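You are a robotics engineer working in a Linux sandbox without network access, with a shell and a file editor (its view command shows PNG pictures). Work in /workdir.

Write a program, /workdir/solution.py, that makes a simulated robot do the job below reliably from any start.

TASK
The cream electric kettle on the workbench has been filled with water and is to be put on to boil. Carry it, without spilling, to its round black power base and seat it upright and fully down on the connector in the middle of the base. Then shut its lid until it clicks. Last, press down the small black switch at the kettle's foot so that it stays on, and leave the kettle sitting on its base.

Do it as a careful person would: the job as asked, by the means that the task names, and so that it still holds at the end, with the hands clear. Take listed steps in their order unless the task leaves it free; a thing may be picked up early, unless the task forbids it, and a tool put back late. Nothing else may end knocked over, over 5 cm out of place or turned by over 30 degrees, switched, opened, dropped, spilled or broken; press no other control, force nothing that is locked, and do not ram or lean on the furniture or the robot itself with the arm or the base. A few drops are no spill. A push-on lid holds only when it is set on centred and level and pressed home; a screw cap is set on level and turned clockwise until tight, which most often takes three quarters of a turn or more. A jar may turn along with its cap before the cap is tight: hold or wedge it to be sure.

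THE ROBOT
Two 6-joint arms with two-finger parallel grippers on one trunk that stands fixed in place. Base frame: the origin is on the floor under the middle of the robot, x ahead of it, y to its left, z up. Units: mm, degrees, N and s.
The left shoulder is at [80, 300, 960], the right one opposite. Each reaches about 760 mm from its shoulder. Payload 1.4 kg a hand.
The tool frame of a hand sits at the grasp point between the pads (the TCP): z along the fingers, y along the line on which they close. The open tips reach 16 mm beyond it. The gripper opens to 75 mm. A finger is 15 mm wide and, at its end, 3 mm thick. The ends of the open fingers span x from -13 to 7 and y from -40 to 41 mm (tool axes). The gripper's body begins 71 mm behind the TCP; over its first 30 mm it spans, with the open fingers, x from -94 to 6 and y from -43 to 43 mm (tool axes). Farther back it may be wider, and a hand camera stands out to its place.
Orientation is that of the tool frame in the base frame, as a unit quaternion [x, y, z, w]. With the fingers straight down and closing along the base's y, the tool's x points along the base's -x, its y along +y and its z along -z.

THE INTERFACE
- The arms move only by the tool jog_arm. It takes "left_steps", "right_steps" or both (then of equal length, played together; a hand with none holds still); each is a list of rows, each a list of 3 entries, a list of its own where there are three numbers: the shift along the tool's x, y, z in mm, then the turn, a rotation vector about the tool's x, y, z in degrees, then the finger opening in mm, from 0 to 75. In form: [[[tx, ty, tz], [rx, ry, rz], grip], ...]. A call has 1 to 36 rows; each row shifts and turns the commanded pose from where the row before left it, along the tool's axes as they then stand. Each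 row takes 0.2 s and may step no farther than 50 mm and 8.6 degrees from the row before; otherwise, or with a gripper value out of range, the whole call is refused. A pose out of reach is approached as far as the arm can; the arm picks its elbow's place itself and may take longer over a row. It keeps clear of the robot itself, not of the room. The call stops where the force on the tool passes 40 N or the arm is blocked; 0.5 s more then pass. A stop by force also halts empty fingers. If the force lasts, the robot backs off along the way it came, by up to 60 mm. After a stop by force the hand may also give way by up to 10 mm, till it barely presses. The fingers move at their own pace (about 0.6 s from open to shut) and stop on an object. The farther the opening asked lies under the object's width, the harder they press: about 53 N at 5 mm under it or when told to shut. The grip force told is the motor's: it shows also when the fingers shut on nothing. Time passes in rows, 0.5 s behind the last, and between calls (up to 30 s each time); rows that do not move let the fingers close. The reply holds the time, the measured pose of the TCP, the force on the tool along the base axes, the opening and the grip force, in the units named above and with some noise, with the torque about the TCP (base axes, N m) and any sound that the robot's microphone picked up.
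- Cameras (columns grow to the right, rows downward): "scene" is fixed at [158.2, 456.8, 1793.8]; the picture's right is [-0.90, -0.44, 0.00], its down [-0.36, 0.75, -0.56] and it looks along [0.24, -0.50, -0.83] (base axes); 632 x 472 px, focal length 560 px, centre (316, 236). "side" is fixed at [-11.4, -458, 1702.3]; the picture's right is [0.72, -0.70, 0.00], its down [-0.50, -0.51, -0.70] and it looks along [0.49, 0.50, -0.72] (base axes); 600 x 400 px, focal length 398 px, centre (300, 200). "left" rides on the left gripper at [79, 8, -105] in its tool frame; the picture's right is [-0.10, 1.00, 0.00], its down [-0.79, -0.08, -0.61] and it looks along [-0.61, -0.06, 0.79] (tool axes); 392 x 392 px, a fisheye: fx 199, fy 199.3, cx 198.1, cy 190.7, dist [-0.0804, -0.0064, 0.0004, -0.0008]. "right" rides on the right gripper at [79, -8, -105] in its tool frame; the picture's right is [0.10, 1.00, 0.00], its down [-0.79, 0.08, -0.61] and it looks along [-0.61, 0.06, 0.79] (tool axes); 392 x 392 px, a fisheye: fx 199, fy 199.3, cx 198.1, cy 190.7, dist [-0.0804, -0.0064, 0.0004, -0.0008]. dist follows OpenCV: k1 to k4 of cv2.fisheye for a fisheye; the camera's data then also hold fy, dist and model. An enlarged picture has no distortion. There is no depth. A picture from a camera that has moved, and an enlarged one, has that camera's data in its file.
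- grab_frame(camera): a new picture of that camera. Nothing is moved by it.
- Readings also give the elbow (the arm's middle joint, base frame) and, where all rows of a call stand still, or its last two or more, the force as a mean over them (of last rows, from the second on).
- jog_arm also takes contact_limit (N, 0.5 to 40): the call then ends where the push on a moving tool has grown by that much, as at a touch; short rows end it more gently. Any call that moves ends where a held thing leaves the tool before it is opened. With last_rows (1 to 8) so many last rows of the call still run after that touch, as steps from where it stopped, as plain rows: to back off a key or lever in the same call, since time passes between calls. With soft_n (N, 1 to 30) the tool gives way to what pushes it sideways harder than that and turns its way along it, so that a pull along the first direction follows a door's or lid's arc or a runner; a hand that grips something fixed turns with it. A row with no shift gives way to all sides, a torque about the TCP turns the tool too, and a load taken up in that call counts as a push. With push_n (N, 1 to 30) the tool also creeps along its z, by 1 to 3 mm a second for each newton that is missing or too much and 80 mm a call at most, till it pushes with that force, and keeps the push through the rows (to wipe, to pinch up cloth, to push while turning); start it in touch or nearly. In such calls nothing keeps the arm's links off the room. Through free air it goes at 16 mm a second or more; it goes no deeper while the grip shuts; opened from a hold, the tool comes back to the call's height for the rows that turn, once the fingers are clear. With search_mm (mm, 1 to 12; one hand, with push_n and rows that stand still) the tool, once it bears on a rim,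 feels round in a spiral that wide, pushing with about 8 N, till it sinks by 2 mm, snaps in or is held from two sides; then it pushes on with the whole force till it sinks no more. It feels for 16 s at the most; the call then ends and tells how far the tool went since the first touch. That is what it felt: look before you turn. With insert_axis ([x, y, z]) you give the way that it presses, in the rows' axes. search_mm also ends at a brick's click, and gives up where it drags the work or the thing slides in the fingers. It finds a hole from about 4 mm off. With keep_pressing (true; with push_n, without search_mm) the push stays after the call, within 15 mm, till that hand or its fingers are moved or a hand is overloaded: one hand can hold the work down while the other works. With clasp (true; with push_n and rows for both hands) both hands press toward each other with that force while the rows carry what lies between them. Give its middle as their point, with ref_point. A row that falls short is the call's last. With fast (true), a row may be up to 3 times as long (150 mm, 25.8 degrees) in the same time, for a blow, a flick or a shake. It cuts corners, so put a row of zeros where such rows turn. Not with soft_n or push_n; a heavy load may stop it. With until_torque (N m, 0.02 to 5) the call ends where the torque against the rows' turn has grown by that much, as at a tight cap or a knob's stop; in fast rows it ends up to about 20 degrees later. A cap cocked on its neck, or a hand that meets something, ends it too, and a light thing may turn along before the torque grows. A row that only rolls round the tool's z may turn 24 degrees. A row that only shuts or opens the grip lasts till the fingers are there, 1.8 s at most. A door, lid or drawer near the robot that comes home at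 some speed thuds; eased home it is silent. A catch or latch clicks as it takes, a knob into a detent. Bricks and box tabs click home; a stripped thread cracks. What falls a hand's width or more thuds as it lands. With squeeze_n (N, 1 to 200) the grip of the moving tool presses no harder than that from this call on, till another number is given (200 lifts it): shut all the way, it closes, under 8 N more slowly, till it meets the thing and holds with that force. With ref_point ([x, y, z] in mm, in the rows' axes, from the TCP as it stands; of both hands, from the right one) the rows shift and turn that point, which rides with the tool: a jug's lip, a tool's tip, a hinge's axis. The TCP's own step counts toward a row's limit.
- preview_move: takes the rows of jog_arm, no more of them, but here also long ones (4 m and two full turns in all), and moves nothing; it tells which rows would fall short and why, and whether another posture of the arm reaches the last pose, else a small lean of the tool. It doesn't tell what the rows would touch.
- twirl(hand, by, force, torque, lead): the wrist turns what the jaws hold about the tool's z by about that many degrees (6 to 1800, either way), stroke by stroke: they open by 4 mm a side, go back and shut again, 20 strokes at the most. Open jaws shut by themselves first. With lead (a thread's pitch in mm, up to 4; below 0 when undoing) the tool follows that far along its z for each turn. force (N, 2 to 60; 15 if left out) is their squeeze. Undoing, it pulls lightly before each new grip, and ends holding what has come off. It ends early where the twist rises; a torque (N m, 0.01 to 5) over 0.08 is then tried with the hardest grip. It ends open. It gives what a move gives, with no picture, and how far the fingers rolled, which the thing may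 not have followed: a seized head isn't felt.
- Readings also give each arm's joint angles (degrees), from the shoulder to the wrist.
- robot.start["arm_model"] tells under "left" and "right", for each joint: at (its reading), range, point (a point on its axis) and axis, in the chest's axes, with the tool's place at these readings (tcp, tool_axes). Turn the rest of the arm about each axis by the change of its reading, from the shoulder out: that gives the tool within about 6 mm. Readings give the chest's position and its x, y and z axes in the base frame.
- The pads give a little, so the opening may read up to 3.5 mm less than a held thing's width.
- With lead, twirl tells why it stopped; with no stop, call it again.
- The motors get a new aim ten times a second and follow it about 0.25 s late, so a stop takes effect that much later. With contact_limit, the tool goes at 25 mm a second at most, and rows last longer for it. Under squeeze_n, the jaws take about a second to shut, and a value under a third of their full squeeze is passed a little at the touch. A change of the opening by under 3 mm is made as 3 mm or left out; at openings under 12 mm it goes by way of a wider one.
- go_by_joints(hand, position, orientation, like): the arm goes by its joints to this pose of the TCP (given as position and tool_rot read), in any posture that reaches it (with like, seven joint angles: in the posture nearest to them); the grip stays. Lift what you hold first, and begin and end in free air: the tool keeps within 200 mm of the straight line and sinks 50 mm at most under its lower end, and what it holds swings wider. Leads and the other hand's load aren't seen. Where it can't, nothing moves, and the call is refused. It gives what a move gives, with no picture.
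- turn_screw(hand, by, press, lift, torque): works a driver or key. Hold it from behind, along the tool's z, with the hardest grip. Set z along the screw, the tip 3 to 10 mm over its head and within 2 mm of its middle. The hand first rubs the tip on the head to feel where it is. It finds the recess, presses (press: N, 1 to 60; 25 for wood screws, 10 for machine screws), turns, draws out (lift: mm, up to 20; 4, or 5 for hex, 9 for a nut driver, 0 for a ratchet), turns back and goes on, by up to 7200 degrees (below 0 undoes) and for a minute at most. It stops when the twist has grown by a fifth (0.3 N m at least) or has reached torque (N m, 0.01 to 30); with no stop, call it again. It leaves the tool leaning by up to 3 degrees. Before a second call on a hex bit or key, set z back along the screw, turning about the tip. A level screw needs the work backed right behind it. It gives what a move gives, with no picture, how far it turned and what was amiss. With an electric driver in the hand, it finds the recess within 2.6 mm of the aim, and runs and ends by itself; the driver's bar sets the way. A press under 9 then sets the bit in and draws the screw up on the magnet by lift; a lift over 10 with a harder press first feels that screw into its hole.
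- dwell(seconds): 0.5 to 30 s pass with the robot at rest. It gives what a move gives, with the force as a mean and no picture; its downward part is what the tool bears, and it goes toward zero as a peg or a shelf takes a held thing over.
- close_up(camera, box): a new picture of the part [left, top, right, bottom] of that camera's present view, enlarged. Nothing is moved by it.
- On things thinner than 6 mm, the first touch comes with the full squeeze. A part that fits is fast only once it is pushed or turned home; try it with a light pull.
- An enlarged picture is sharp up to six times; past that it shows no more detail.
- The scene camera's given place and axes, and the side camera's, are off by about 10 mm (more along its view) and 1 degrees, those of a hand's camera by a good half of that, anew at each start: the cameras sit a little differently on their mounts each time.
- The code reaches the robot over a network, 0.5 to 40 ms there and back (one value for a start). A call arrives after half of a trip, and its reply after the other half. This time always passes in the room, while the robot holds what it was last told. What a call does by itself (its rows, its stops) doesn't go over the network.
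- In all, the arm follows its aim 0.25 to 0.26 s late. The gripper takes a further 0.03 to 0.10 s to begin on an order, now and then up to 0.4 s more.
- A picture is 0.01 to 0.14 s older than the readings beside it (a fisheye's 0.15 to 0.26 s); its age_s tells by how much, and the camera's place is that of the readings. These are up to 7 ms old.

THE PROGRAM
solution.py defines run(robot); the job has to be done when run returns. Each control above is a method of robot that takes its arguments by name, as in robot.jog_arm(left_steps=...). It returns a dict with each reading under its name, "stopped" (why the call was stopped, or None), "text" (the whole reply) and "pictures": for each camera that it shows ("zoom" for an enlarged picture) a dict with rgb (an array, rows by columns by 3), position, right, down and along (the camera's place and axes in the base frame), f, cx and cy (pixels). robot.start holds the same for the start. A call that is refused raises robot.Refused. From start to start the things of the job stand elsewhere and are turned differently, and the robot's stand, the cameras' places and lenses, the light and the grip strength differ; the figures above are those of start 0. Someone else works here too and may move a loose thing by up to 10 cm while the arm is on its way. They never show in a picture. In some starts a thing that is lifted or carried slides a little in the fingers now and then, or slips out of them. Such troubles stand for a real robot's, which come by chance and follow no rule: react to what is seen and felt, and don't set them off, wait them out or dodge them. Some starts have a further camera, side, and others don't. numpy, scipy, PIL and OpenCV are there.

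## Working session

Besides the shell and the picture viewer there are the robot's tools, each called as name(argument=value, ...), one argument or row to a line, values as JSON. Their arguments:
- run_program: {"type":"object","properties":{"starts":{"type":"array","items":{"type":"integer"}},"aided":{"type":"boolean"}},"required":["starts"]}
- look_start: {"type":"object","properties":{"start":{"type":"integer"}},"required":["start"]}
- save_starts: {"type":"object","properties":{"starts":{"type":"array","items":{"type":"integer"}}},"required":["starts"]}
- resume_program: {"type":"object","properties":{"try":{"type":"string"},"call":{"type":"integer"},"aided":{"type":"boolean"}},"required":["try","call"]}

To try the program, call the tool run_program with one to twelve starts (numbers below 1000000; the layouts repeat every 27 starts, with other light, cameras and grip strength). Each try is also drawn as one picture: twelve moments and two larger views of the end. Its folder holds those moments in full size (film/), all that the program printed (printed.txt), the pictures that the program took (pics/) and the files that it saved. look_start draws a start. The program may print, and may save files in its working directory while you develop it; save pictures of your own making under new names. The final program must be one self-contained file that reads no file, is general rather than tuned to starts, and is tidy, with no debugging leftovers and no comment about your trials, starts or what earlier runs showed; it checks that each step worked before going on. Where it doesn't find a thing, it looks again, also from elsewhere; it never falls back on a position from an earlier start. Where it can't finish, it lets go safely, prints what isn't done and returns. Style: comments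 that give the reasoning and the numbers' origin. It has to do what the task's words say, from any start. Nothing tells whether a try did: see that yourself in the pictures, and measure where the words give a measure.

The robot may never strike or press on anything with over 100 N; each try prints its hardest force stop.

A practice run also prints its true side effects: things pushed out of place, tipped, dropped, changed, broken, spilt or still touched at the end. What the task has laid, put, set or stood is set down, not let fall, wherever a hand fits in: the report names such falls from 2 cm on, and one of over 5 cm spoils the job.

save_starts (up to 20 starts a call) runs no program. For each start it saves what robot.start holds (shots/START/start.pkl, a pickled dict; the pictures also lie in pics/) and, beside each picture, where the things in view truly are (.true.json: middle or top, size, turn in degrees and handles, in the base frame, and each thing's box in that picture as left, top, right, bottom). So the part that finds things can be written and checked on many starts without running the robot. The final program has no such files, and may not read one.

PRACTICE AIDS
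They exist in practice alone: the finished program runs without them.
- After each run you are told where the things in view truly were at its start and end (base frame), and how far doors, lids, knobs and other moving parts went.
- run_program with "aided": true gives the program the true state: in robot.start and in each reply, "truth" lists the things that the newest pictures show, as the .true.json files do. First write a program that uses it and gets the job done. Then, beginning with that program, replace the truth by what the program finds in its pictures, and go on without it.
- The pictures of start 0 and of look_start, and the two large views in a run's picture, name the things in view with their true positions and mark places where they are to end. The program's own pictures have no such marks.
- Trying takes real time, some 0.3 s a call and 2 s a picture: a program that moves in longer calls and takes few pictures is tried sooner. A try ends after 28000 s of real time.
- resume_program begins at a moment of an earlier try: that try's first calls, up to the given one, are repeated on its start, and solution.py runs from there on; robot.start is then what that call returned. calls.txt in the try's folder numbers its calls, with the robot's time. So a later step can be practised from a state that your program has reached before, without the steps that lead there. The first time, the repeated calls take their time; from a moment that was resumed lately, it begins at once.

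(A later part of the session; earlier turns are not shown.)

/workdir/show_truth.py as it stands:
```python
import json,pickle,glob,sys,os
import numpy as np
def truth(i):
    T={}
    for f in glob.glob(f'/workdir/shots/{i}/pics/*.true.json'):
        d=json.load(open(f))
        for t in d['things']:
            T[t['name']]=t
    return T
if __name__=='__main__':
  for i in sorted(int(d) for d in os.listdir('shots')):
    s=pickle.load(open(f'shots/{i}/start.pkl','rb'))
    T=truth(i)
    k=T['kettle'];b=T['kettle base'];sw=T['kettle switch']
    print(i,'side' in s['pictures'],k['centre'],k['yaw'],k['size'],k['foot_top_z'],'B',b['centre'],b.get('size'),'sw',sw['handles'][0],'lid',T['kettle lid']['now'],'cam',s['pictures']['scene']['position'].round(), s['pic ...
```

View /workdir/v/z.png

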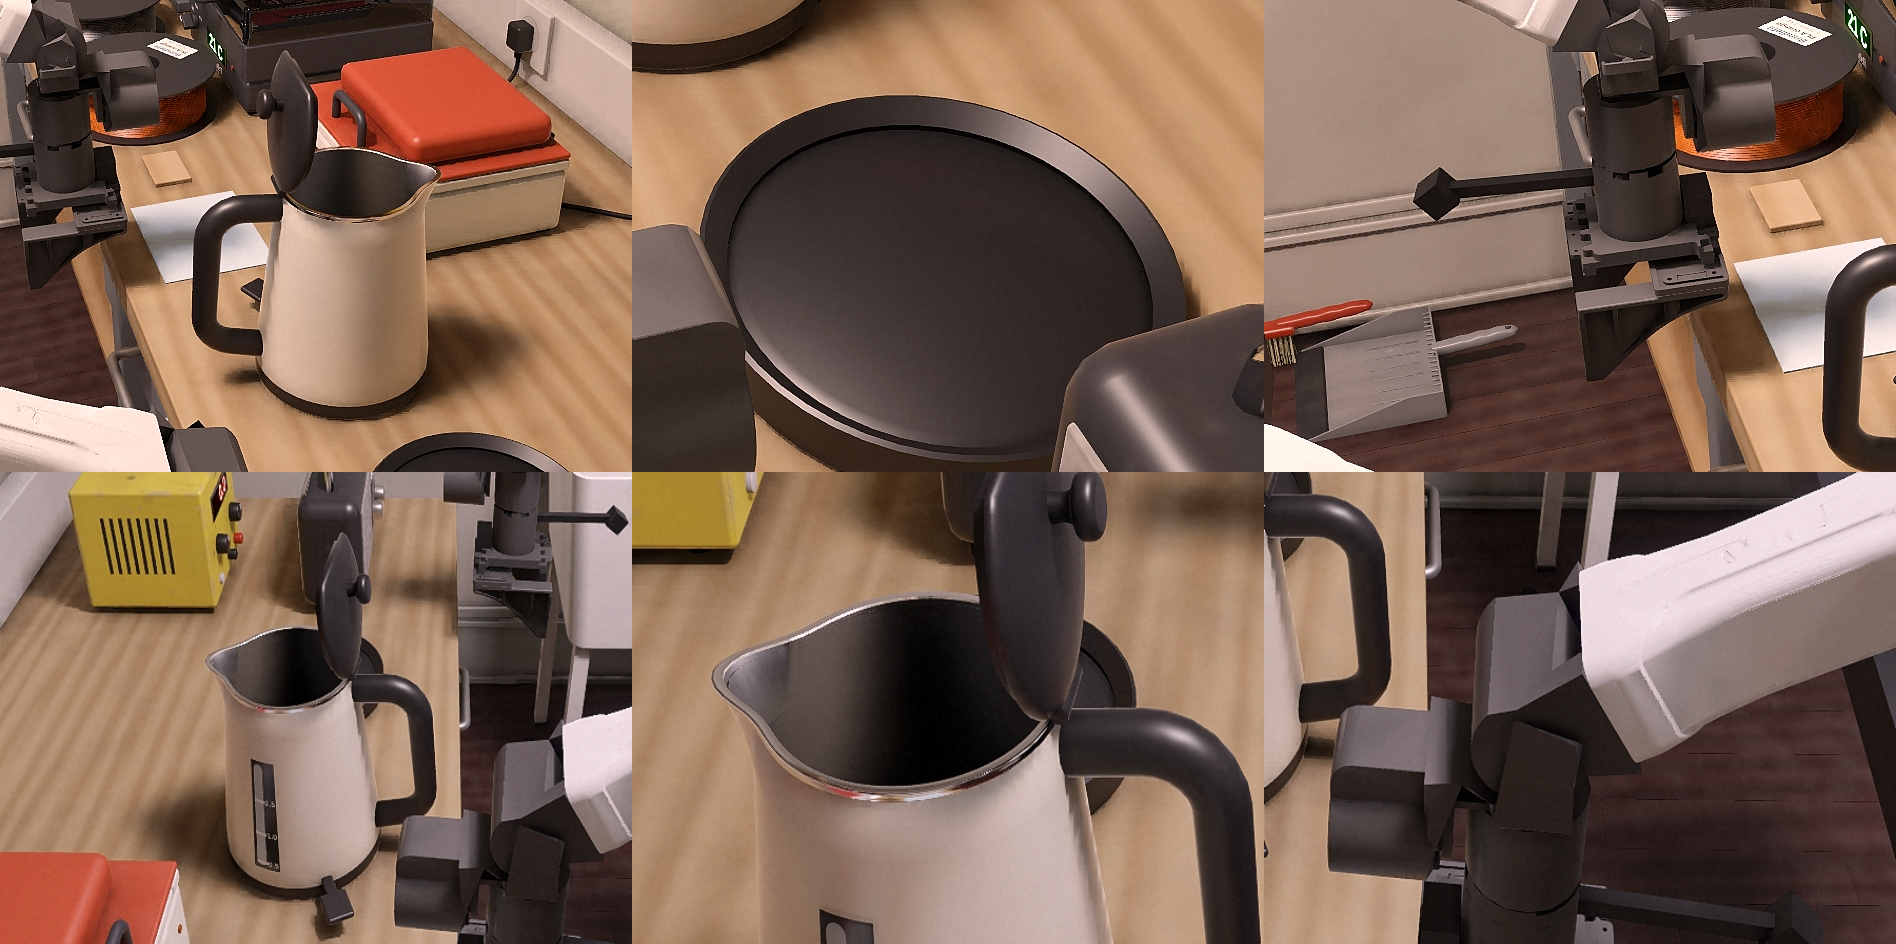

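```bash
cd /workdir; cat > kin.py <<'E'
import numpy as np, pickle
from scipy.spatial.transform import Rotation as Rot
from scipy.optimize import least_squares
IDX=[0,1,3,4,5,6]
def rv(v):
    return Rot.from_rotvec(v).as_matrix()
class Arm:
    def __init__(s,m,chest=(0,0,960)):
        s.at=np.array(m['at'])[IDX]; s.rng=np.array(m['range'])[IDX]
        s.pt=np.array(m['point'])[IDX]+chest; s.ax=np.array(m['axis'])[IDX]
        s.ax/=np.linalg.norm(s.ax,axis=1)[:,None]
        s.tcp=np.array(m['tcp'])+chest; s.R0=np.array(m['tool_axes']).T
    def fk(s,q,full=False):
        R=np.eye(3);t=np.zeros(3);P=[];A=[]
        for i in range(6):
            P.append(R@s.pt[i]+t);A.append(R@s.ax[i])
            Ri=rv(s.ax[i]*np.radians(q[i]-s.at[i]))
            t=t+R@(s.pt[i]-Ri@s.pt[i]);R=R@Ri
        if full: return R@s.tcp+t,R@s.R0,np.array(P),np.array(A)
        return R@s.tcp+t,R@s.R0
    def ik(s,p,R,q0=None,it=40):
        q=np.array(s.at if q0 is None else q0,float)
        for _ in range(it):
            pp,RR,P,A=s.fk(q,True)
            e=np.r_[p-pp,200*Rot.from_matrix(R@RR.T).as_rotvec()]
            if np.linalg.norm(e)<0.2: break
            J=np.vstack([np.cross(A,pp-P).T,200*A.T])
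            d=np.degrees(np.linalg.solve(J.T@J+100*np.eye(6),J.T@e))
            d*=min(1,25/np.abs(d).max())
            q=np.clip(q+d,s.rng[:,0],s.rng[:,1])
        return q,np.linalg.norm(e)
    def margin(s,q): return np.minimum(q-s.rng[:,0],s.rng[:,1]-q)
def tool(az,pitch,roll=0):
    "fingers point along azimuth az, pitch degrees below level; camera below/behind"
    a,p=np.radians([az,pitch])
    z=np.array([np.cos(a)*np.cos(p),np.sin(a)*np.cos(p),-np.sin(p)])
    y=np.array([-np.sin(a),np.cos(a),0])
    return np.c_[np.cross(y,z),y,z]@rv([0,0,np.radians(roll)])
E
cat > reach.py <<'E'
from kin import *
from show_truth import truth
s=pickle.load(open('shots/0/start.pkl','rb'))
A=Arm(s['arm_model']['right']);L=Arm(s['arm_model']['left'])
for i in range(27):
    T=truth(i);k=T['kettle'];h=np.array(k['handles'][0]);yaw=k['yaw']
    out=[]
    for pitch in (0,20,40,60):
        q,e=A.ik(h,tool(yaw+180,pitch))
        out.append('%s'%(np.round(q).astype(int).tolist() if e<1 else 'x%d'%e))
    print(i,yaw,h,*out)
E
python3 reach.py
```

```text
0 -84.0 [527. -31. 976.] [12, 44, 90, -44, 6, 0] [15, 48, 54, 55, 22, -65] x1 x40
1 178.0 [473.  -2. 967.] [51, 28, 122, -60, 143, 0] [48, 21, 108, -9, 136, 22] [44, 26, 85, 29, 123, 34] [39, 42, 52, 63, 109, 37]
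2 -93.0 [630.  13. 966.] [15, 66, 51, -27, 18, 0] x20 x61 x100
3 -98.0 [547. -11. 965.] [15, 43, 96, -49, 23, 0] [18, 39, 77, 14, 32, -35] [22, 50, 44, 55, 48, -48] x30
4 -84.0 [598.  46. 981.] [18, 66, 47, -23, 12, 0] x31 x69 x102
5 -177.0 [410. 138. 978.] [67, 39, 100, -48, 154, 0] [64, 35, 81, 11, 145, 32] [60, 46, 49, 52, 130, 45] x28
6 177.0 [479.  85. 983.] [57, 38, 99, -47, 150, 0] [55, 35, 80, 9, 143, 28] [51, 47, 46, 51, 128, 41] x31
7 176.0 [504.  59. 972.] [53, 39, 101, -50, 147, 0] [51, 35, 84, 3, 140, 26] [47, 45, 53, 45, 126, 38] x27
8 -94.0 [583. -69. 969.] [7, 49, 83, -42, 11, 0] [10, 52, 50, 44, 24, -54] x15 x37
9 -93.0 [557. -52. 982.] [10, 44, 90, -43, 13, 0] [12, 45, 61, 38, 25, -51] x2 x31
10 177.0 [528.  78. 979.] [52, 43, 92, -45, 145, 0] [50, 41, 73, 7, 138, 24] [46, 61, 23, 59, 125, 37] x52
11 -90.0 [547. -61. 969.] [8, 45, 92, -46, 8, 0] [11, 46, 61, 45, 23, -60] [16, 58, 27, 77, 43, -66] x32
12 -30.0 [543.   6. 978.] x180 x161 x140 x120
13 -177.0 [408.  36. 968.] [61, 25, 127, -62, 148, 0] [58, 17, 112, -7, 140, 26] [53, 22, 90, 30, 126, 37] [48, 35, 63, 60, 111, 41]
14 179.0 [362. 121. 964.] [72, 37, 107, -54, 163, 0] [69, 32, 87, 18, 152, 44] [64, 38, 65, 51, 134, 54] [59, 56, 26, 81, 116, 56]
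15 -89.0 [585. -34. 974.] [11, 53, 74, -37, 10, 0] [13, 67, 21, 62, 23, -57] x33 x53
16 -159.0 [505.  97. 980.] [49, 35, 106, -51, 118, 0] [48, 32, 90, -10, 115, 10] [46, 43, 57, 33, 109, 16] x35
17 -90.0 [556. -64. 974.] [8, 46, 88, -44, 8, 0] [11, 49, 54, 50, 23, -61] x4 x34
18 -143.0 [412. -38. 963.] [36, 10, 152, -72, 89, 0] [37, -1, 138, -27, 90, 0] [37, 5, 116, 10, 90, 0] [37, 19, 89, 42, 90, 0]
19 -87.0 [575. -24. 975.] [12, 53, 75, -37, 9, 0] [14, 67, 20, 64, 23, -59] x32 x50
20 -152.0 [462.  27. 965.] [44, 23, 132, -64, 106, 0] [43, 16, 118, -23, 104, 5] [42, 22, 94, 15, 100, 9] [40, 39, 57, 54, 96, 11]
21 -90.0 [575.   5. 980.] [15, 52, 75, -37, 15, 0] [18, 58, 39, 44, 26, -47] x31 x63
22 -89.0 [561. -58. 976.] [9, 47, 85, -42, 8, 0] [11, 52, 47, 54, 22, -62] x12 x36
23 -87.0 [552. -50. 977.] [10, 47, 86, -42, 7, 0] [12, 53, 46, 57, 22, -64] x10 x37
24 -97.0 [608.   6. 968.] [15, 56, 70, -36, 22, 0] [17, 60, 38, 33, 31, -37] x37 x79
25 -86.0 [535. -75. 978.] [7, 43, 92, -44, 3, -1] [10, 49, 51, 64, 21, -73] x5 x53
26 -170.0 [417.  24. 969.] [57, 21, 132, -64, 137, 0] [54, 13, 118, -14, 131, 18] [50, 19, 96, 23, 119, 28] [45, 32, 67, 55, 107, 32]
```

```bash
cd /workdir; cat > dev.py <<'E'
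import numpy as np, cv2
from scipy.spatial.transform import Rotation as Rot
from kin import *
np.set_printoptions(precision=1,suppress=True,linewidth=200)
def tr(r):
    T={}
    for t in r.get('truth',[]) or []:
        if 'centre' in t: T[t['name']]=t
    return T
class Hand:
    def __init__(s,robot,side):
        s.r=robot;s.side=side;s.last=robot.start
        s.p,s.R=s.meas();s.g=s.last[side+'_finger_gap']
    def meas(s):
        return np.array(s.last[s.side+'_position']),Rot.from_quat(s.last[s.side+'_tool_rot']).as_matrix()
    def go(s,p=None,R=None,g=None,v=30,w=7,n=None,hold=0,tag='',**kw):
        p=s.p if p is None else np.array(p,float);R=s.R if R is None else R;g=s.g if g is None else g
        dr=Rot.from_matrix(s.R.T@R).as_rotvec()
        N=n or max(1,int(np.ceil(max(np.linalg.norm(p-s.p)/v,np.degrees(np.linalg.norm(dr))/w))))
        rows=[];Rc=s.R.copy()
        for i in range(N):
            rows.append([(Rc.T@(p-s.p)/N).tolist(),np.degrees(dr/N).tolist(),float(g)]);Rc=Rc@rv(dr/N)
        rows+=[[[0,0,0],[0,0,0],float(g)]]*hold
        for i in range(0,len(rows),36):
            s.last=s.r.jog_arm(**{s.side+'_steps':rows[i:i+36]},**kw)
            if s.last['stopped']: break
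        s.p,s.R,s.g=p,R,g
        s.show(tag)
        return s.last
    def show(s,tag=''):
        r=s.last;pm,Rm=s.meas();k=s.side
        print(tag,'t',r['t'],'cmd',s.p,'err',pm-s.p,'rot',np.degrees(Rot.from_matrix(Rm@s.R.T).as_rotvec()),'F',r[k+'_contact_force'],'T',r[k+'_ft_torque'],'gap',r[k+'_finger_gap'],r[k+'_finger_force'],'q',r[k+'_joint angles'],'STOP' if r['stopped'] else '',r['stopped'] or '',list(r.get('pictures',{})))
        T=tr(r)
        if 'kettle' in T: print('      K',T['kettle']['centre'],T['kettle']['yaw'],'tilt',T['kettle']['tilt'],T['kettle']['foot_top_z'],T['kettle']['handles'])
E
cat > solution.py <<'E'
import sys; sys.path.insert(0,'/workdir')
from dev import *
def run(robot):
    T=tr(robot.start);k=T['kettle'];h=np.array(k['handles'][0]);yaw=k['yaw']
    H=Hand(robot,'right')
    H.go(H.p+[0,0,100],tag='up')
    print(H.last['text'])
    H.go(n=2,tag='still');H.go(n=2,tag='still')
    R=tool(yaw+180,10)
    h=h+[0,0,10]
    H.go([400,-150,1030],tool(20,30),tag='mid')
    H.go(h-R[:,2]*100,R,tag='pre')
    robot.grab_frame(camera='right')
    H.go(n=2,tag='still')
    H.go(h+R[:,2]*8,v=15,tag='in')
    robot.grab_frame(camera='right')
    H.go(g=0,hold=3,tag='grip')
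    robot.grab_frame(camera='right')
    for i in range(4):
        H.go(H.p+[0,0,20],v=8,hold=2,tag='lift')
        r=robot.grab_frame(camera='scene'); print(tr(r).get('kettle'))
    robot.grab_frame(camera='right')
    r=robot.dwell(seconds=5);print(r['text'])
    r=robot.grab_frame(camera='scene'); print(tr(r).get('kettle'))
E
```

```text
(no output)
```

run_program(
  starts=[10],
  aided=true,
)

```text
start 10: the program ran to its end; ended at 25 s after 22 calls; force stops 0; side effects: kettle is still touched; picture: runs/004_start10/film.png
truly, at the start (base frame, mm): kettle middle [622.0, 72.0, 964.0], turned 177.0 degrees; kettle base top [686.0, -153.0, 883.0], turned 11.0 degrees; kettle lid middle [600.0, 73.0, 1122.0], turned to 81.9 degrees (shut 0.0, open 82.0); kettle switch middle [604.0, 170.0, 888.0], turned to -0.0 degrees (shut 0.0, open 14.0); plastic sheet middle [579.0, 312.0, 867.0], turned -87.0 degrees; blister mould middle [571.0, 456.0, 869.0], turned -87.0 degrees; radio volume knob middle [640.0, -478.0, 922.0], turned to 0.0 degrees (shut 0.0, open 270.0); scenery drawer middle [666.0, 236.0, 731.0], slid to 0.0 (shut 0.0, open 330.0); radio middle [688.0, -424.0, 962.0], turned -87.0 degrees; kettle base middle [686.0, -153.0, 878.0], turned -169.0 degrees; radio tuning knob middle [642.0, -525.0, 922.0], turned to 0.0 degrees (shut 0.0, open 270.0); tea drawer middle [694.0, -293.0, 731.0], slid to 0.0 (shut 0.0, open 330.0); vacuum former vacuum key middle [730.0, 259.0, 908.0], slid to -0.0 (shut 0.0, open 3.0); filament spool middle [573.0, 622.0, 899.0], turned 123.0 degrees; vacuum former middle [838.0, 325.0, 912.0], turned -87.0 degrees; battery charger volts knob middle [837.0, -334.0, 944.0], turned to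 0.0 degrees (shut 0.0, open 270.0)
truly, at the end (base frame, mm): kettle middle [619.0, 73.0, 973.0], turned 178.0 degrees; kettle base top [686.0, -153.0, 883.0], turned 11.0 degrees; kettle lid middle [609.0, 84.0, 1132.0], turned to 81.8 degrees (shut 0.0, open 82.0); kettle switch middle [592.0, 164.0, 893.0], turned to 0.0 degrees (shut 0.0, open 14.0); plastic sheet middle [579.0, 312.0, 867.0], turned -87.0 degrees; blister mould middle [571.0, 456.0, 869.0], turned -87.0 degrees; vacuum former vacuum key middle [730.0, 259.0, 908.0], slid to -0.0 (shut 0.0, open 3.0); kettle base middle [686.0, -153.0, 878.0], turned -169.0 degrees; scenery drawer middle [666.0, 236.0, 731.0], slid to 0.0 (shut 0.0, open 330.0); vacuum former power switch middle [722.0, 409.0, 908.0], turned to -12.0 degrees (shut -12.0, open 12.0); filament spool middle [573.0, 622.0, 899.0], turned 123.0 degrees; vacuum former lid middle [851.0, 325.0, 978.0], turned to -0.0 degrees (shut 0.0, open 100.0); vacuum former middle [838.0, 325.0, 912.0], turned -87.0 degrees
truly, parts that move: kettle lid turns from 0 (shut) to 82 (open) degrees: 81.9 at the start, 81.8 to 81.9 on the way, 81.8 at the end; kettle switch turns from 0 (shut) to 14 (open) degrees: -0 at the start, -0 to -0 on the way, 0 at the end; radio volume knob turns from 0 (shut) to 270 (open) degrees: 0 at the start, 0 to 0 on the way, 0 at the end; scenery drawer slides from 0 (shut) to 330 (open) mm: 0 at the start, 0 to 0 on the way, 0 at the end; radio tuning knob turns from 0 (shut) to 270 (open) degrees: 0 at the start, 0 to 0 on the way, 0 at the end; tea drawer slides from 0 (shut) to 330 (open) mm: 0 at the start, 0 to 0 on the way, 0 at the end; vacuum former vacuum key slides from 0 (shut) to 3 (open) mm: -0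 at the start, -0 to -0 on the way, -0 at the end; battery charger volts knob turns from 0 (shut) to 270 (open) degrees: 0 at the start, 0 to 0 on the way, 0 at the end
0, 1062.0] [[528.0, 77.0, 979.0]]
{'name': 'kettle', 'centre': [622.0, 72.0, 964.0], 'size': [219.0, 156.0, 196.0], 'yaw': 177.0, 'tilt': 0, 'foot_top_z': [866.0, 1062.0], 'handles': [[528.0, 77.0, 979.0]]}
lift t 15.8 cmd [ 535.9   77.6 1027.6] err [ -3.2   0.4 -31.8] rot [-0.9  3.   0.2] F [-5.3, -9.0, -8.1] T [0.43, -0.32, -0.1] gap 22.6 57.0 q [50.3, 39.7, 0.0, 78.0, -6.7, 141.4, 15.6]   []
      K [622.0, 72.0, 966.0] 177.0 tilt 1 [865.0, 1066.0] [[529.0, 77.0, 982.0]]
{'name': 'kettle', 'centre': [622.0, 72.0, 966.0], 'size': [219.0, 156.0, 196.0], 'yaw': 177.0, 'tilt': 1, 'foot_top_z': [865.0, 1066.0], 'handles': [[529.0, 77.0, 982.0]]}
lift t 17.4 cmd [ 535.9   77.6 1047.6] err [ -3.3   0.6 -46. ] rot [-2.1  4.5  0.7] F [-1.8, -2.7, -8.8] T [0.43, -0.2, -0.12] gap 22.6 57.2 q [50.2, 39.6, 0.0, 75.3, -1.9, 140.6, 15.8]   []
      K [622.0, 72.0, 969.0] 178.0 tilt 3 [864.0, 1073.0] [[529.0, 77.0, 987.0]]
{'name': 'kettle', 'centre': [622.0, 72.0, 969.0], 'size': [219.0, 156.0, 196.0], 'yaw': 178.0, 'tilt': 3, 'foot_top_z': [864.0, 1073.0], 'handles': [[529.0, 77.0, 987.0]]}
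lift t 19.0 cmd [ 535.9   77.6 1067.6] err [ -4.5   0.4 -57.7] rot [-4.   6.5  1.6] F [-2.5, -4.5, -9.3] T [0.44, 0.05, -0.01] gap 22.6 56.9 q [50.1, 39.7, 0.0, 71.4, 4.5, 139.7, 15.6]   []
      K [619.0, 73.0, 973.0] 178.0 tilt 6 [862.0, 1084.0] [[527.0, 76.0, 995.0]]
{'name': 'kettle', 'centre': [619.0, 73.0, 973.0], 'size': [219.0, 156.0, 196.0], 'yaw': 178.0, 'tilt': 6, 'foot_top_z': [862.0, 1084.0], 'handles': [[527.0, 76.0, 995.0]]}
t: 24.6
left_position: [397.0, 297.5, 885.3]
left_tool_rot: [0.004, 1.0, -0.003, 0.0]
left_contact_force: [0.2, 1.7, 0.2]
left_mean force: [-0.12, -0.19, -0.09]
left_ft_torque: [0.0, 0.01, -0.05]
left_finger_gap: 74.9
left_finger_force: 0.1
left_joint angles: [0.3, 26.7, 0.0, 93.3, 60.0, 89.6, -0.3]
left_elbow: [199.0, 299.0, 1196.1]
right_position: [531.4, 78.0, 1009.9]
right_tool_rot: [-0.014, 0.8, -0.036, 0.598]
right_contact_force: [-2.7, -4.6, -9.0]
right_mean force: [-2.61, -4.42, -9.21]
right_ft_torque: [0.4, 0.1, -0.04]
right_finger_gap: 22.6
right_finger_force: 57.0
right_joint angles: [50.1, 39.7, 0.0, 71.4, 4.5, 139.7, 15.6]
right_elbow: [180.9, -154.9, 1163.0]
chest position: [0.1, 0.2, 960.1]
chest axes: [[1.0, 0.0, -0.0002], [0.0, 1.0, 0.0], [0.0002, 0.0, 1.0]]
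{'name': 'kettle', 'centre': [619.0, 73.0, 973.0], 'size': [219.0, 156.0, 196.0], 'yaw': 178.0, 'tilt': 6, 'foot_top_z': [862.0, 1084.0], 'handles': [[527.0, 76.0, 995.0]]}
```

```bash
cd /workdir; grep -v "^{'name\|^left_\|^chest" runs/004_start10/printed.txt | cut -c1-330 | head -48; ls runs/004_start10/pics runs/004_start10/film | tr '\n' ' '
```

```text
up t 1.4 cmd [ 397.  -301.3  983.9] err [ 1.5 -0.2 -4. ] rot [0.1 0.5 0. ] F [-2.9, -0.6, -2.1] T [0.0, -0.1, -0.01] gap 74.9 0.1 q [-0.4, 25.4, 0.0, 73.6, 81.6, 89.7, -0.3]   []
      K [622.0, 72.0, 964.0] 177.0 tilt 0 [866.0, 1062.0] [[528.0, 78.0, 979.0]]
t: 1.4
right_position: [398.5, -301.5, 979.9]
right_tool_rot: [0.0, 1.0, 0.003, -0.004]
right_contact_force: [-2.9, -0.6, -2.1]
right_ft_torque: [0.0, -0.1, -0.01]
right_finger_gap: 74.9
right_finger_force: 0.1
right_joint angles: [-0.4, 25.4, 0.0, 73.6, 81.6, 89.7, -0.3]
right_elbow: [193.0, -300.9, 1198.9]
right joints allow a turn about the tool's z of: [120.0, -120.0]
still t 2.3 cmd [ 397.  -301.3  983.9] err [ 1.6 -0.2 -3.9] rot [0.1 0.5 0. ] F [-0.7, 0.1, -2.2] T [-0.02, -0.06, -0.01] gap 74.9 0.0 q [-0.4, 25.3, 0.0, 73.6, 81.5, 89.7, -0.3]   []
      K [622.0, 72.0, 964.0] 177.0 tilt 0 [866.0, 1062.0] [[528.0, 78.0, 979.0]]
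still t 3.2 cmd [ 397.  -301.3  983.9] err [ 1.6 -0.2 -3.9] rot [0.1 0.5 0. ] F [-1.8, -0.3, -1.2] T [0.02, -0.06, -0.01] gap 74.9 0.0 q [-0.4, 25.3, 0.0, 73.6, 81.5, 89.7, -0.3]   []
      K [622.0, 72.0, 964.0] 177.0 tilt 0 [866.0, 1062.0] [[528.0, 78.0, 979.0]]
mid t 5.6 cmd [ 400. -150. 1030.] err [-0.5  0.8 -1.7] rot [ 0.2  0.4 -0. ] F [1.2, 0.1, 1.4] T [-0.04, 0.14, 0.04] gap 74.9 0.0 q [25.6, -18.6, 0.0, 127.5, 11.6, 94.6, 3.1]   []
      K [622.0, 72.0, 964.0] 177.0 tilt 0 [866.0, 1062.0] [[528.0, 78.0, 979.0]]
pre t 7.7 cmd [ 429.7   83.2 1006.4] err [-0.6 -4.   1.9] rot [-0.4  0.6  0.1] F [-2.7, -8.0, -0.3] T [-0.03, 0.1, 0.1] gap 74.9 0.1 q [61.1, 26.4, 0.0, 97.2, -10.6, 152.2, 20.1]   []
      K [622.0, 72.0, 964.0] 177.0 tilt 0 [866.0, 1062.0] [[528.0, 78.0, 979.0]]
still t 8.7 cmd [ 429.7   83.2 1006.4] err [-0.7 -3.7  2. ] rot [-0.3  0.6  0.2] F [-1.3, -3.5, 0.3] T [-0.06, 0.05, 0.03] gap 74.9 0.0 q [61.1, 26.4, 0.0, 97.2, -10.7, 152.1, 20.2]   []
      K [622.0, 72.0, 964.0] 177.0 tilt 0 [866.0, 1062.0] [[528.0, 78.0, 979.0]]
in t 10.8 cmd [535.9  77.6 987.6] err [-3.7 -1.7  2. ] rot [-0.   0.2 -0.3] F [-4.9, -3.7, 0.1] T [0.01, 0.04, -0.06] gap 74.9 0.0 q [50.5, 39.5, 0.0, 82.5, -14.9, 142.5, 13.7]   []
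      K [622.0, 72.0, 964.0] 177.0 tilt 0 [866.0, 1062.0] [[528.0, 78.0, 979.0]]
grip t 12.6 cmd [535.9  77.6 987.6] err [-2.8 -0.6  3.4] rot [-0. -0. -0.] F [-4.0, -3.8, 0.4] T [0.23, 0.0, 0.2] gap 22.6 56.8 q [50.5, 39.7, 0.0, 82.3, -15.4, 142.4, 13.3]   []
      K [622.0, 72.0, 964.0] 177.0 tilt 0 [866.0, 1062.0] [[528.0, 77.0, 979.0]]
lift t 14.2 cmd [ 535.9   77.6 1007.6] err [ -3.2  -0.8 -15.8] rot [-0.2  1.3 -0.2] F [-4.7, -4.8, -4.8] T [0.32, -0.13, -0.15] gap 22.6 57.1 q [50.4, 39.7, 0.0, 80.6, -11.7, 142.1, 14.7]   []
      K [622.0, 72.0, 964.0] 177.0 tilt 0 [866.0, 1062.0] [[528.0, 77.0, 979.0]]
lift t 15.8 cmd [ 535.9   77.6 1027.6] err [ -3.2   0.4 -31.8] rot [-0.9  3.   0.2] F [-5.3, -9.0, -8.1] T [0.43, -0.32, -0.1] gap 22.6 57.0 q [50.3, 39.7, 0.0, 78.0, -6.7, 141.4, 15.6]   []
      K [622.0, 72.0, 966.0] 177.0 tilt 1 [865.0, 1066.0] [[529.0, 77.0, 982.0]]
lift t 17.4 cmd [ 535.9   77.6 1047.6] err [ -3.3   0.6 -46. ] rot [-2.1  4.5  0.7] F [-1.8, -2.7, -8.8] T [0.43, -0.2, -0.12] gap 22.6 57.2 q [50.2, 39.6, 0.0, 75.3, -1.9, 140.6, 15.8]   []
      K [622.0, 72.0, 969.0] 178.0 tilt 3 [864.0, 1073.0] [[529.0, 77.0, 987.0]]
lift t 19.0 cmd [ 535.9   77.6 1067.6] err [ -4.5   0.4 -57.7] rot [-4.   6.5  1.6] F [-2.5, -4.5, -9.3] T [0.44, 0.05, -0.01] gap 22.6 56.9 q [50.1, 39.7, 0.0, 71.4, 4.5, 139.7, 15.6]   []
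      K [619.0, 73.0, 973.0] 178.0 tilt 6 [862.0, 1084.0] [[527.0, 76.0, 995.0]]
t: 24.6
right_position: [531.4, 78.0, 1009.9]
right_tool_rot: [-0.014, 0.8, -0.036, 0.598]
right_contact_force: [-2.7, -4.6, -9.0]
right_mean force: [-2.61, -4.42, -9.21]
right_ft_torque: [0.4, 0.1, -0.04]
right_finger_gap: 22.6
right_finger_force: 57.0
right_joint angles: [50.1, 39.7, 0.0, 71.4, 4.5, 139.7, 15.6]
right_elbow: [180.9, -154.9, 1163.0]
runs/004_start10/film: 00_0s.png 01_6s.png 02_11s.png 03_11s.png 04_14s.png 05_16s.png 06_17s.png 07_19s.png 08_25s.png 09_25s.png 10_25s.png 11_25s.png  runs/004_start10/pics: 000_left.json 000_left.png 000_right.json 000_right.png 000_scene.json 000_scene.png 000_side.json 000_side.png 007_right.json 007_right.png 011_right.json 011_right.png 013_right.json 013_right.png 015_scene.json 015_scene.png 017_scene.json 017_scene.png 019_scene.json 019_scene.png 021_scene.json 021_scene.png 022_right.json 022_right.png 025_scene.json 025_scene.png 
```

View /workdir/runs/004_start10/film.png

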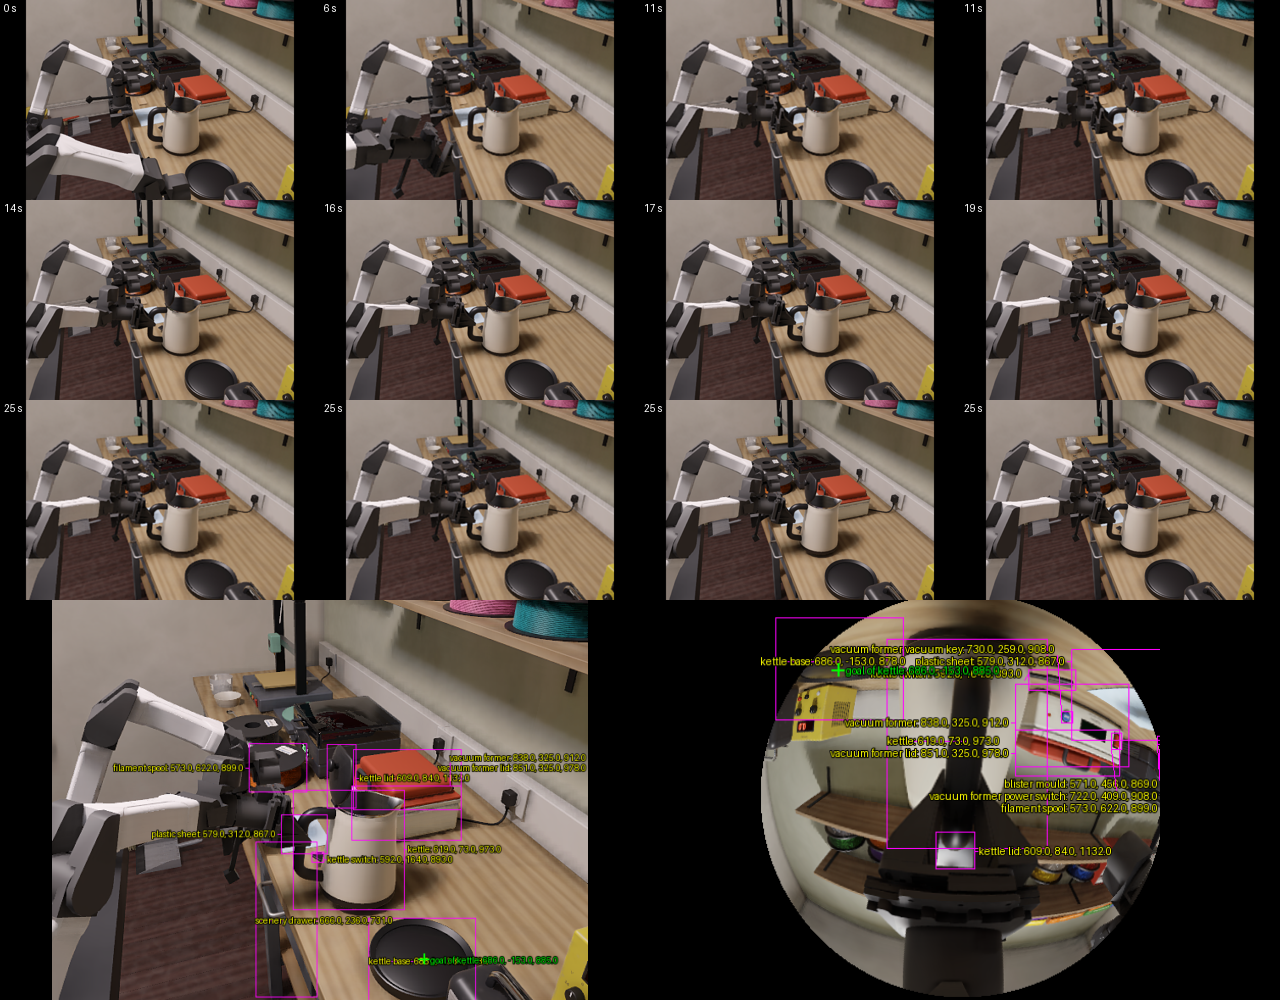

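```bash
cd /workdir; cat > mont.py <<'E'
import cv2,numpy as np,sys
out=sys.argv[1];cols=int(sys.argv[2]);w=int(sys.argv[3])
ims=[]
for f in sys.argv[4:]:
    im=cv2.imread(f);im=cv2.resize(im,(w,int(w*im.shape[0]/im.shape[1])),interpolation=cv2.INTER_CUBIC if w>im.shape[1] else cv2.INTER_AREA)
    cv2.putText(im,f.split('/')[-1][:-4],(3,14),0,0.5,(0,255,0),1);ims.append(im)
h=max(i.shape[0] for i in ims);ims=[np.vstack([i,np.zeros((h-i.shape[0],w,3),np.uint8)]) for i in ims]
while len(ims)%cols: ims.append(ims[0]*0)
cv2.imwrite(out,np.vstack([np.hstack(ims[j:j+cols]) for j in range(0,len(ims),cols)]))
E
python3 mont.py v/a.png 3 560 runs/004_start10/pics/0{07,11,13}_right.png
cat >> dev.py <<'E'
def servo(H,p,R,n=4,gain=0.9,tag='servo',v=15,w=3,cam=None):
    for i in range(n):
        pm,Rm=H.meas()
        e=Rot.from_matrix(R@Rm.T).as_rotvec()
        H.go(H.p+gain*(p-pm),rv(gain*e)@H.R,v=v,w=w,hold=1,tag=tag)
E
cat > solution.py <<'E'
import sys; sys.path.insert(0,'/workdir')
from dev import *
def run(robot):
    T=tr(robot.start);k=T['kettle'];h=np.array(k['handles'][0]);yaw=k['yaw']
    H=Hand(robot,'right')
    H.go(H.p+[0,0,100],tag='up')
    R=tool(yaw+180,10)
    h=h+[0,0,10]
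    H.go([400,-150,1030],tool(20,30),tag='mid')
    H.go(h-R[:,2]*100,R,tag='pre')
    H.go(h+R[:,2]*8,v=15,tag='in')
    H.go(g=0,hold=3,tag='grip')
    p0,R0=H.meas()
    servo(H,p0+[0,0,25],R0,n=3)
    servo(H,p0+[0,0,50],R0,n=6)
    robot.grab_frame(camera='right')
    r=robot.dwell(seconds=5);print(r['right_mean force'],r['right_ft_torque'])
    r=robot.grab_frame(camera='scene'); print(tr(r).get('kettle'))
E
```

```text
(no output)
```

View /workdir/v/a.png

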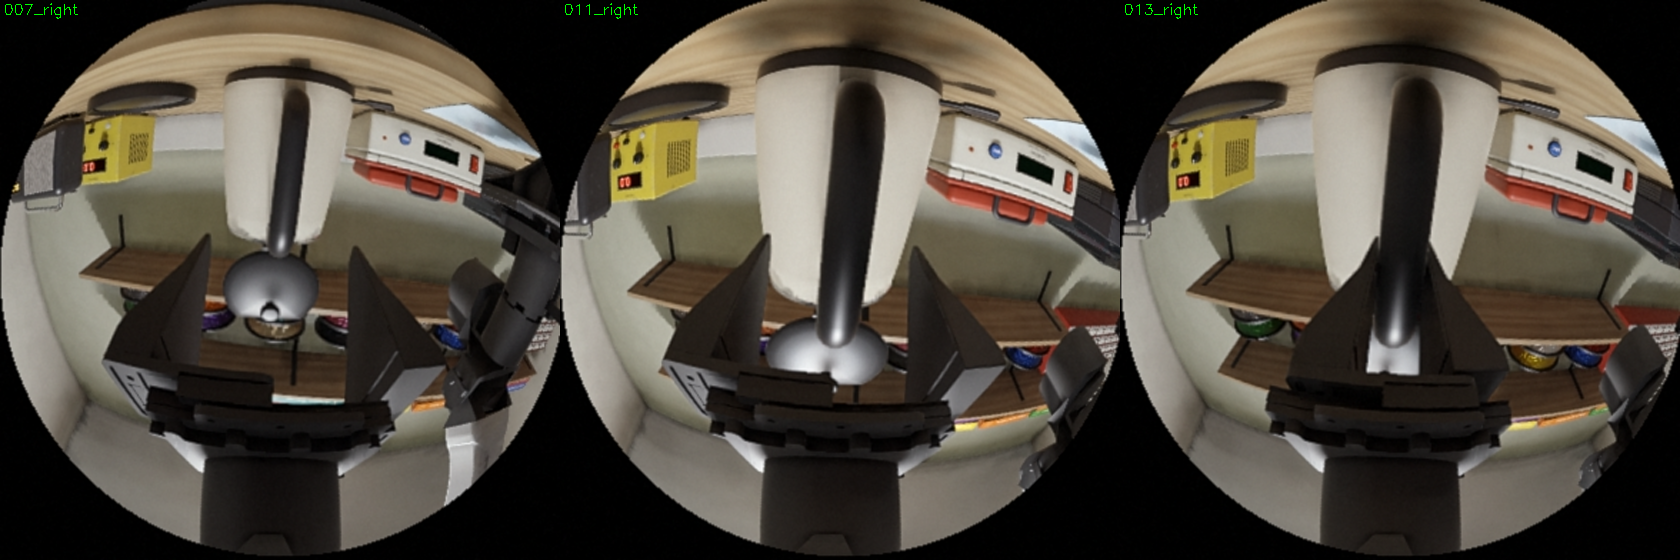

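run_program(
  starts=[10],
  aided=true,
)

```text
start 10: the program ran to its end; ended at 25 s after 17 calls; force stops 0; side effects: kettle is still touched; picture: runs/005_start10/film.png
truly, at the start (base frame, mm): kettle middle [622.0, 72.0, 964.0], turned 177.0 degrees; kettle base top [686.0, -153.0, 883.0], turned 11.0 degrees; kettle lid middle [600.0, 73.0, 1122.0], turned to 81.9 degrees (shut 0.0, open 82.0); kettle switch middle [604.0, 170.0, 888.0], turned to -0.0 degrees (shut 0.0, open 14.0); plastic sheet middle [579.0, 312.0, 867.0], turned -87.0 degrees; blister mould middle [571.0, 456.0, 869.0], turned -87.0 degrees; radio volume knob middle [640.0, -478.0, 922.0], turned to 0.0 degrees (shut 0.0, open 270.0); scenery drawer middle [666.0, 236.0, 731.0], slid to 0.0 (shut 0.0, open 330.0); radio middle [688.0, -424.0, 962.0], turned -87.0 degrees; kettle base middle [686.0, -153.0, 878.0], turned -169.0 degrees; radio tuning knob middle [642.0, -525.0, 922.0], turned to 0.0 degrees (shut 0.0, open 270.0); tea drawer middle [694.0, -293.0, 731.0], slid to 0.0 (shut 0.0, open 330.0); vacuum former vacuum key middle [730.0, 259.0, 908.0], slid to -0.0 (shut 0.0, open 3.0); filament spool middle [573.0, 622.0, 899.0], turned 123.0 degrees; vacuum former middle [838.0, 325.0, 912.0], turned -87.0 degrees; battery charger volts knob middle [837.0, -334.0, 944.0], turned to 0.0 degrees (shut 0.0, open 270.0)
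truly, at the end (base frame, mm): kettle middle [606.0, 67.0, 992.0], turned 176.0 degrees; kettle base top [686.0, -153.0, 883.0], turned 11.0 degrees; kettle lid middle [636.0, 64.0, 1149.0], turned to 81.5 degrees (shut 0.0, open 82.0); kettle switch middle [566.0, 166.0, 928.0], turned to -0.0 degrees (shut 0.0, open 14.0); plastic sheet middle [579.0, 312.0, 867.0], turned -87.0 degrees; blister mould middle [571.0, 456.0, 869.0], turned -87.0 degrees; vacuum former vacuum key middle [730.0, 259.0, 908.0], slid to -0.0 (shut 0.0, open 3.0); scenery drawer middle [666.0, 236.0, 731.0], slid to 0.0 (shut 0.0, open 330.0); kettle base middle [686.0, -153.0, 878.0], turned -169.0 degrees; vacuum former power switch middle [722.0, 409.0, 908.0], turned to -12.0 degrees (shut -12.0, open 12.0); filament spool middle [573.0, 622.0, 899.0], turned 123.0 degrees; vacuum former lid middle [851.0, 325.0, 978.0], turned to -0.0 degrees (shut 0.0, open 100.0); vacuum former middle [838.0, 325.0, 912.0], turned -87.0 degrees
truly, parts that move: kettle lid turns from 0 (shut) to 82 (open) degrees: 81.9 at the start, 81.5 to 81.9 on the way, 81.5 at the end; kettle switch turns from 0 (shut) to 14 (open) degrees: -0 at the start, -0 to -0 on the way, -0 at the end; radio volume knob turns from 0 (shut) to 270 (open) degrees: 0 at the start, 0 to 0 on the way, 0 at the end; scenery drawer slides from 0 (shut) to 330 (open) mm: 0 at the start, 0 to 0 on the way, 0 at the end; radio tuning knob turns from 0 (shut) to 270 (open) degrees: 0 at the start, 0 to 0 on the way, 0 at the end; tea drawer slides from 0 (shut) to 330 (open) mm: 0 at the start, 0 to 0 on the way, 0 at the end; vacuum former vacuum key slides from 0 (shut) to 3 (open) mm: -0 at the start, -0 to -0 on the way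, -0 at the end; battery charger volts knob turns from 0 (shut) to 270 (open) degrees: 0 at the start, 0 to 0 on the way, 0 at the end
 K [622.0, 72.0, 964.0] 177.0 tilt 0 [866.0, 1062.0] [[528.0, 78.0, 979.0]]
servo t 12.0 cmd [ 535.9   78.  1032. ] err [ -2.6   0.5 -37.9] rot [-1.1  3.2  0.2] F [0.0, -1.2, -6.1] T [0.58, -0.05, -0.07] gap 22.6 57.2 q [50.4, 39.9, 0.0, 78.9, -8.9, 141.7, 14.9]   []
      K [622.0, 72.0, 965.0] 177.0 tilt 1 [866.0, 1065.0] [[529.0, 77.0, 981.0]]
servo t 13.1 cmd [ 536.5   77.2 1050.7] err [ -3.6   1.8 -54.9] rot [-2.5  5.3  0.8] F [2.4, 1.9, -7.0] T [0.44, 0.13, -0.13] gap 22.6 57.1 q [50.4, 39.8, 0.0, 78.5, -8.2, 141.6, 14.6]   []
      K [622.0, 73.0, 966.0] 177.0 tilt 1 [865.0, 1067.0] [[529.0, 78.0, 982.0]]
servo t 14.4 cmd [ 537.5   76.  1090.4] err [ -4.6   3.5 -82.8] rot [-6.9  8.9  2.3] F [5.8, 6.3, -8.3] T [0.37, 0.37, -0.06] gap 22.6 56.8 q [50.5, 39.8, 0.0, 74.5, -2.3, 141.0, 12.8]   []
      K [620.0, 74.0, 972.0] 178.0 tilt 6 [863.0, 1082.0] [[528.0, 78.0, 993.0]]
servo t 15.6 cmd [ 538.5   74.3 1119.5] err [  -3.9    5.2 -105.6] rot [-10.6  11.6   3.4] F [0.4, -0.7, -12.3] T [0.24, 0.45, 0.12] gap 22.6 56.8 q [50.4, 39.7, 0.0, 73.8, -2.5, 141.2, 12.5]   []
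      K [620.0, 74.0, 975.0] 178.0 tilt 7 [862.0, 1089.0] [[529.0, 78.0, 999.0]]
servo t 16.7 cmd [ 537.9   72.5 1142.9] err [  -0.3    5.1 -114.4] rot [-13.   12.7   3.3] F [2.3, 1.3, -11.9] T [0.09, 0.43, 0.11] gap 22.6 56.9 q [50.3, 39.2, 0.0, 72.8, -3.3, 142.6, 12.4]   []
      K [619.0, 71.0, 982.0] 177.0 tilt 11 [861.0, 1102.0] [[530.0, 77.0, 1014.0]]
servo t 17.6 cmd [ 534.7   72.5 1153.1] err [   3.3    3.  -111.5] rot [-13.7  12.3   2.3] F [5.3, 3.7, -12.1] T [-0.05, 0.33, 0.09] gap 22.4 56.6 q [50.3, 38.4, 0.0, 72.9, -4.7, 143.8, 12.6]   []
      K [614.0, 69.0, 988.0] 176.0 tilt 15 [863.0, 1114.0] [[528.0, 75.0, 1028.0]]
servo t 18.6 cmd [ 531.1   74.4 1151.6] err [   5.6   -0.1 -103.2] rot [-13.9  11.5   1.3] F [6.9, 7.1, -8.7] T [-0.19, 0.25, 0.08] gap 22.4 56.6 q [50.3, 37.4, 0.0, 73.3, -4.8, 143.7, 13.2]   []
      K [609.0, 68.0, 992.0] 176.0 tilt 18 [864.0, 1120.0] [[525.0, 74.0, 1036.0]]
servo t 19.5 cmd [ 528.7   77.4 1143.9] err [  5.7  -4.4 -94.9] rot [-13.3  10.8   0.2] F [8.7, 7.0, -6.8] T [-0.21, 0.19, -0.02] gap 22.4 57.1 q [50.4, 36.6, 0.0, 74.4, -5.0, 143.8, 14.1]   []
      K [606.0, 67.0, 992.0] 176.0 tilt 18 [865.0, 1120.0] [[522.0, 73.0, 1036.0]]
[8.26, 7.11, -7.51] [-0.26, 0.17, -0.02]
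{'name': 'kettle', 'centre': [606.0, 67.0, 992.0], 'size': [219.0, 156.0, 196.0], 'yaw': 176.0, 'tilt': 18, 'foot_top_z': [865.0, 1120.0], 'handles': [[522.0, 73.0, 1036.0]]}
```

```bash
cd /workdir; cat > rect.py <<'E'
import cv2,json,numpy as np
def load(f):
    c=json.load(open(f[:-4]+'.json'))
    for k in ('position','right','down','along'): c[k]=np.array(c[k])
    c['rgb']=cv2.imread(f)[:,:,::-1].copy(); return c
def proj(c,P):
    d=P-c['position'];x=d@c['right'];y=d@c['down'];z=d@c['along']
    if c.get('model')=='fisheye':
        r=np.hypot(x,y)+1e-9;t=np.arctan2(r,z);k=c['dist'];t2=t*t
        s=t*(1+t2*(k[0]+t2*(k[1]+t2*(k[2]+t2*k[3]))))/r
        return np.stack([c['cx']+c['f']*x*s,c['cy']+c['fy']*y*s],-1)
    return np.stack([c['cx']+c['f']*x/z,c['cy']+c['f']*y/z],-1)
def plane(c,o,ex,ez,xr,zr,s=3):
    X,Z=np.meshgrid(np.arange(xr[0],xr[1],1/s),np.arange(zr[1],zr[0],-1/s))
    uv=proj(c,o+X[...,None]*ex+Z[...,None]*ez).astype(np.float32)-0.5
    im=cv2.remap(c['rgb'][:,:,::-1],uv[...,0],uv[...,1],cv2.INTER_CUBIC)
    im=(255*(im/255.)**0.7).astype(np.uint8)
    for x in range(xr[0]//20*20,xr[1],20):
        for z in range(zr[0]//20*20,zr[1],20):
            cv2.circle(im,(int((x-xr[0])*s),int((zr[1]-z)*s)),2 if (x%100 or z%100) else 4,(0,255,0),-1)
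        cv2.putText(im,str(x),(int((x-xr[0])*s)-8,im.shape[0]-3),0,.35,(255,0,0),1)
    for z in range(zr[0]//20*20,zr[1],20): cv2.putText(im,str(z),(0,int((zr[1]-z)*s)+3),0,.35,(255,0,0),1)
    return im
if __name__=='__main__':
    a=np.radians(176.7);h=np.array([np.cos(a),np.sin(a),0]);o=np.array([622,72,866])-31*h
    ims=[plane(load(f'runs/003_start10/pics/00{i}_zoom.png'),o,h,np.array([0,0,1]),(-110,170),(-70,340),2.5) for i in (1,4)]
    cv2.imwrite('v/a.png',np.hstack(ims))
E
python3 rect.py
```

```text
(no output)
```

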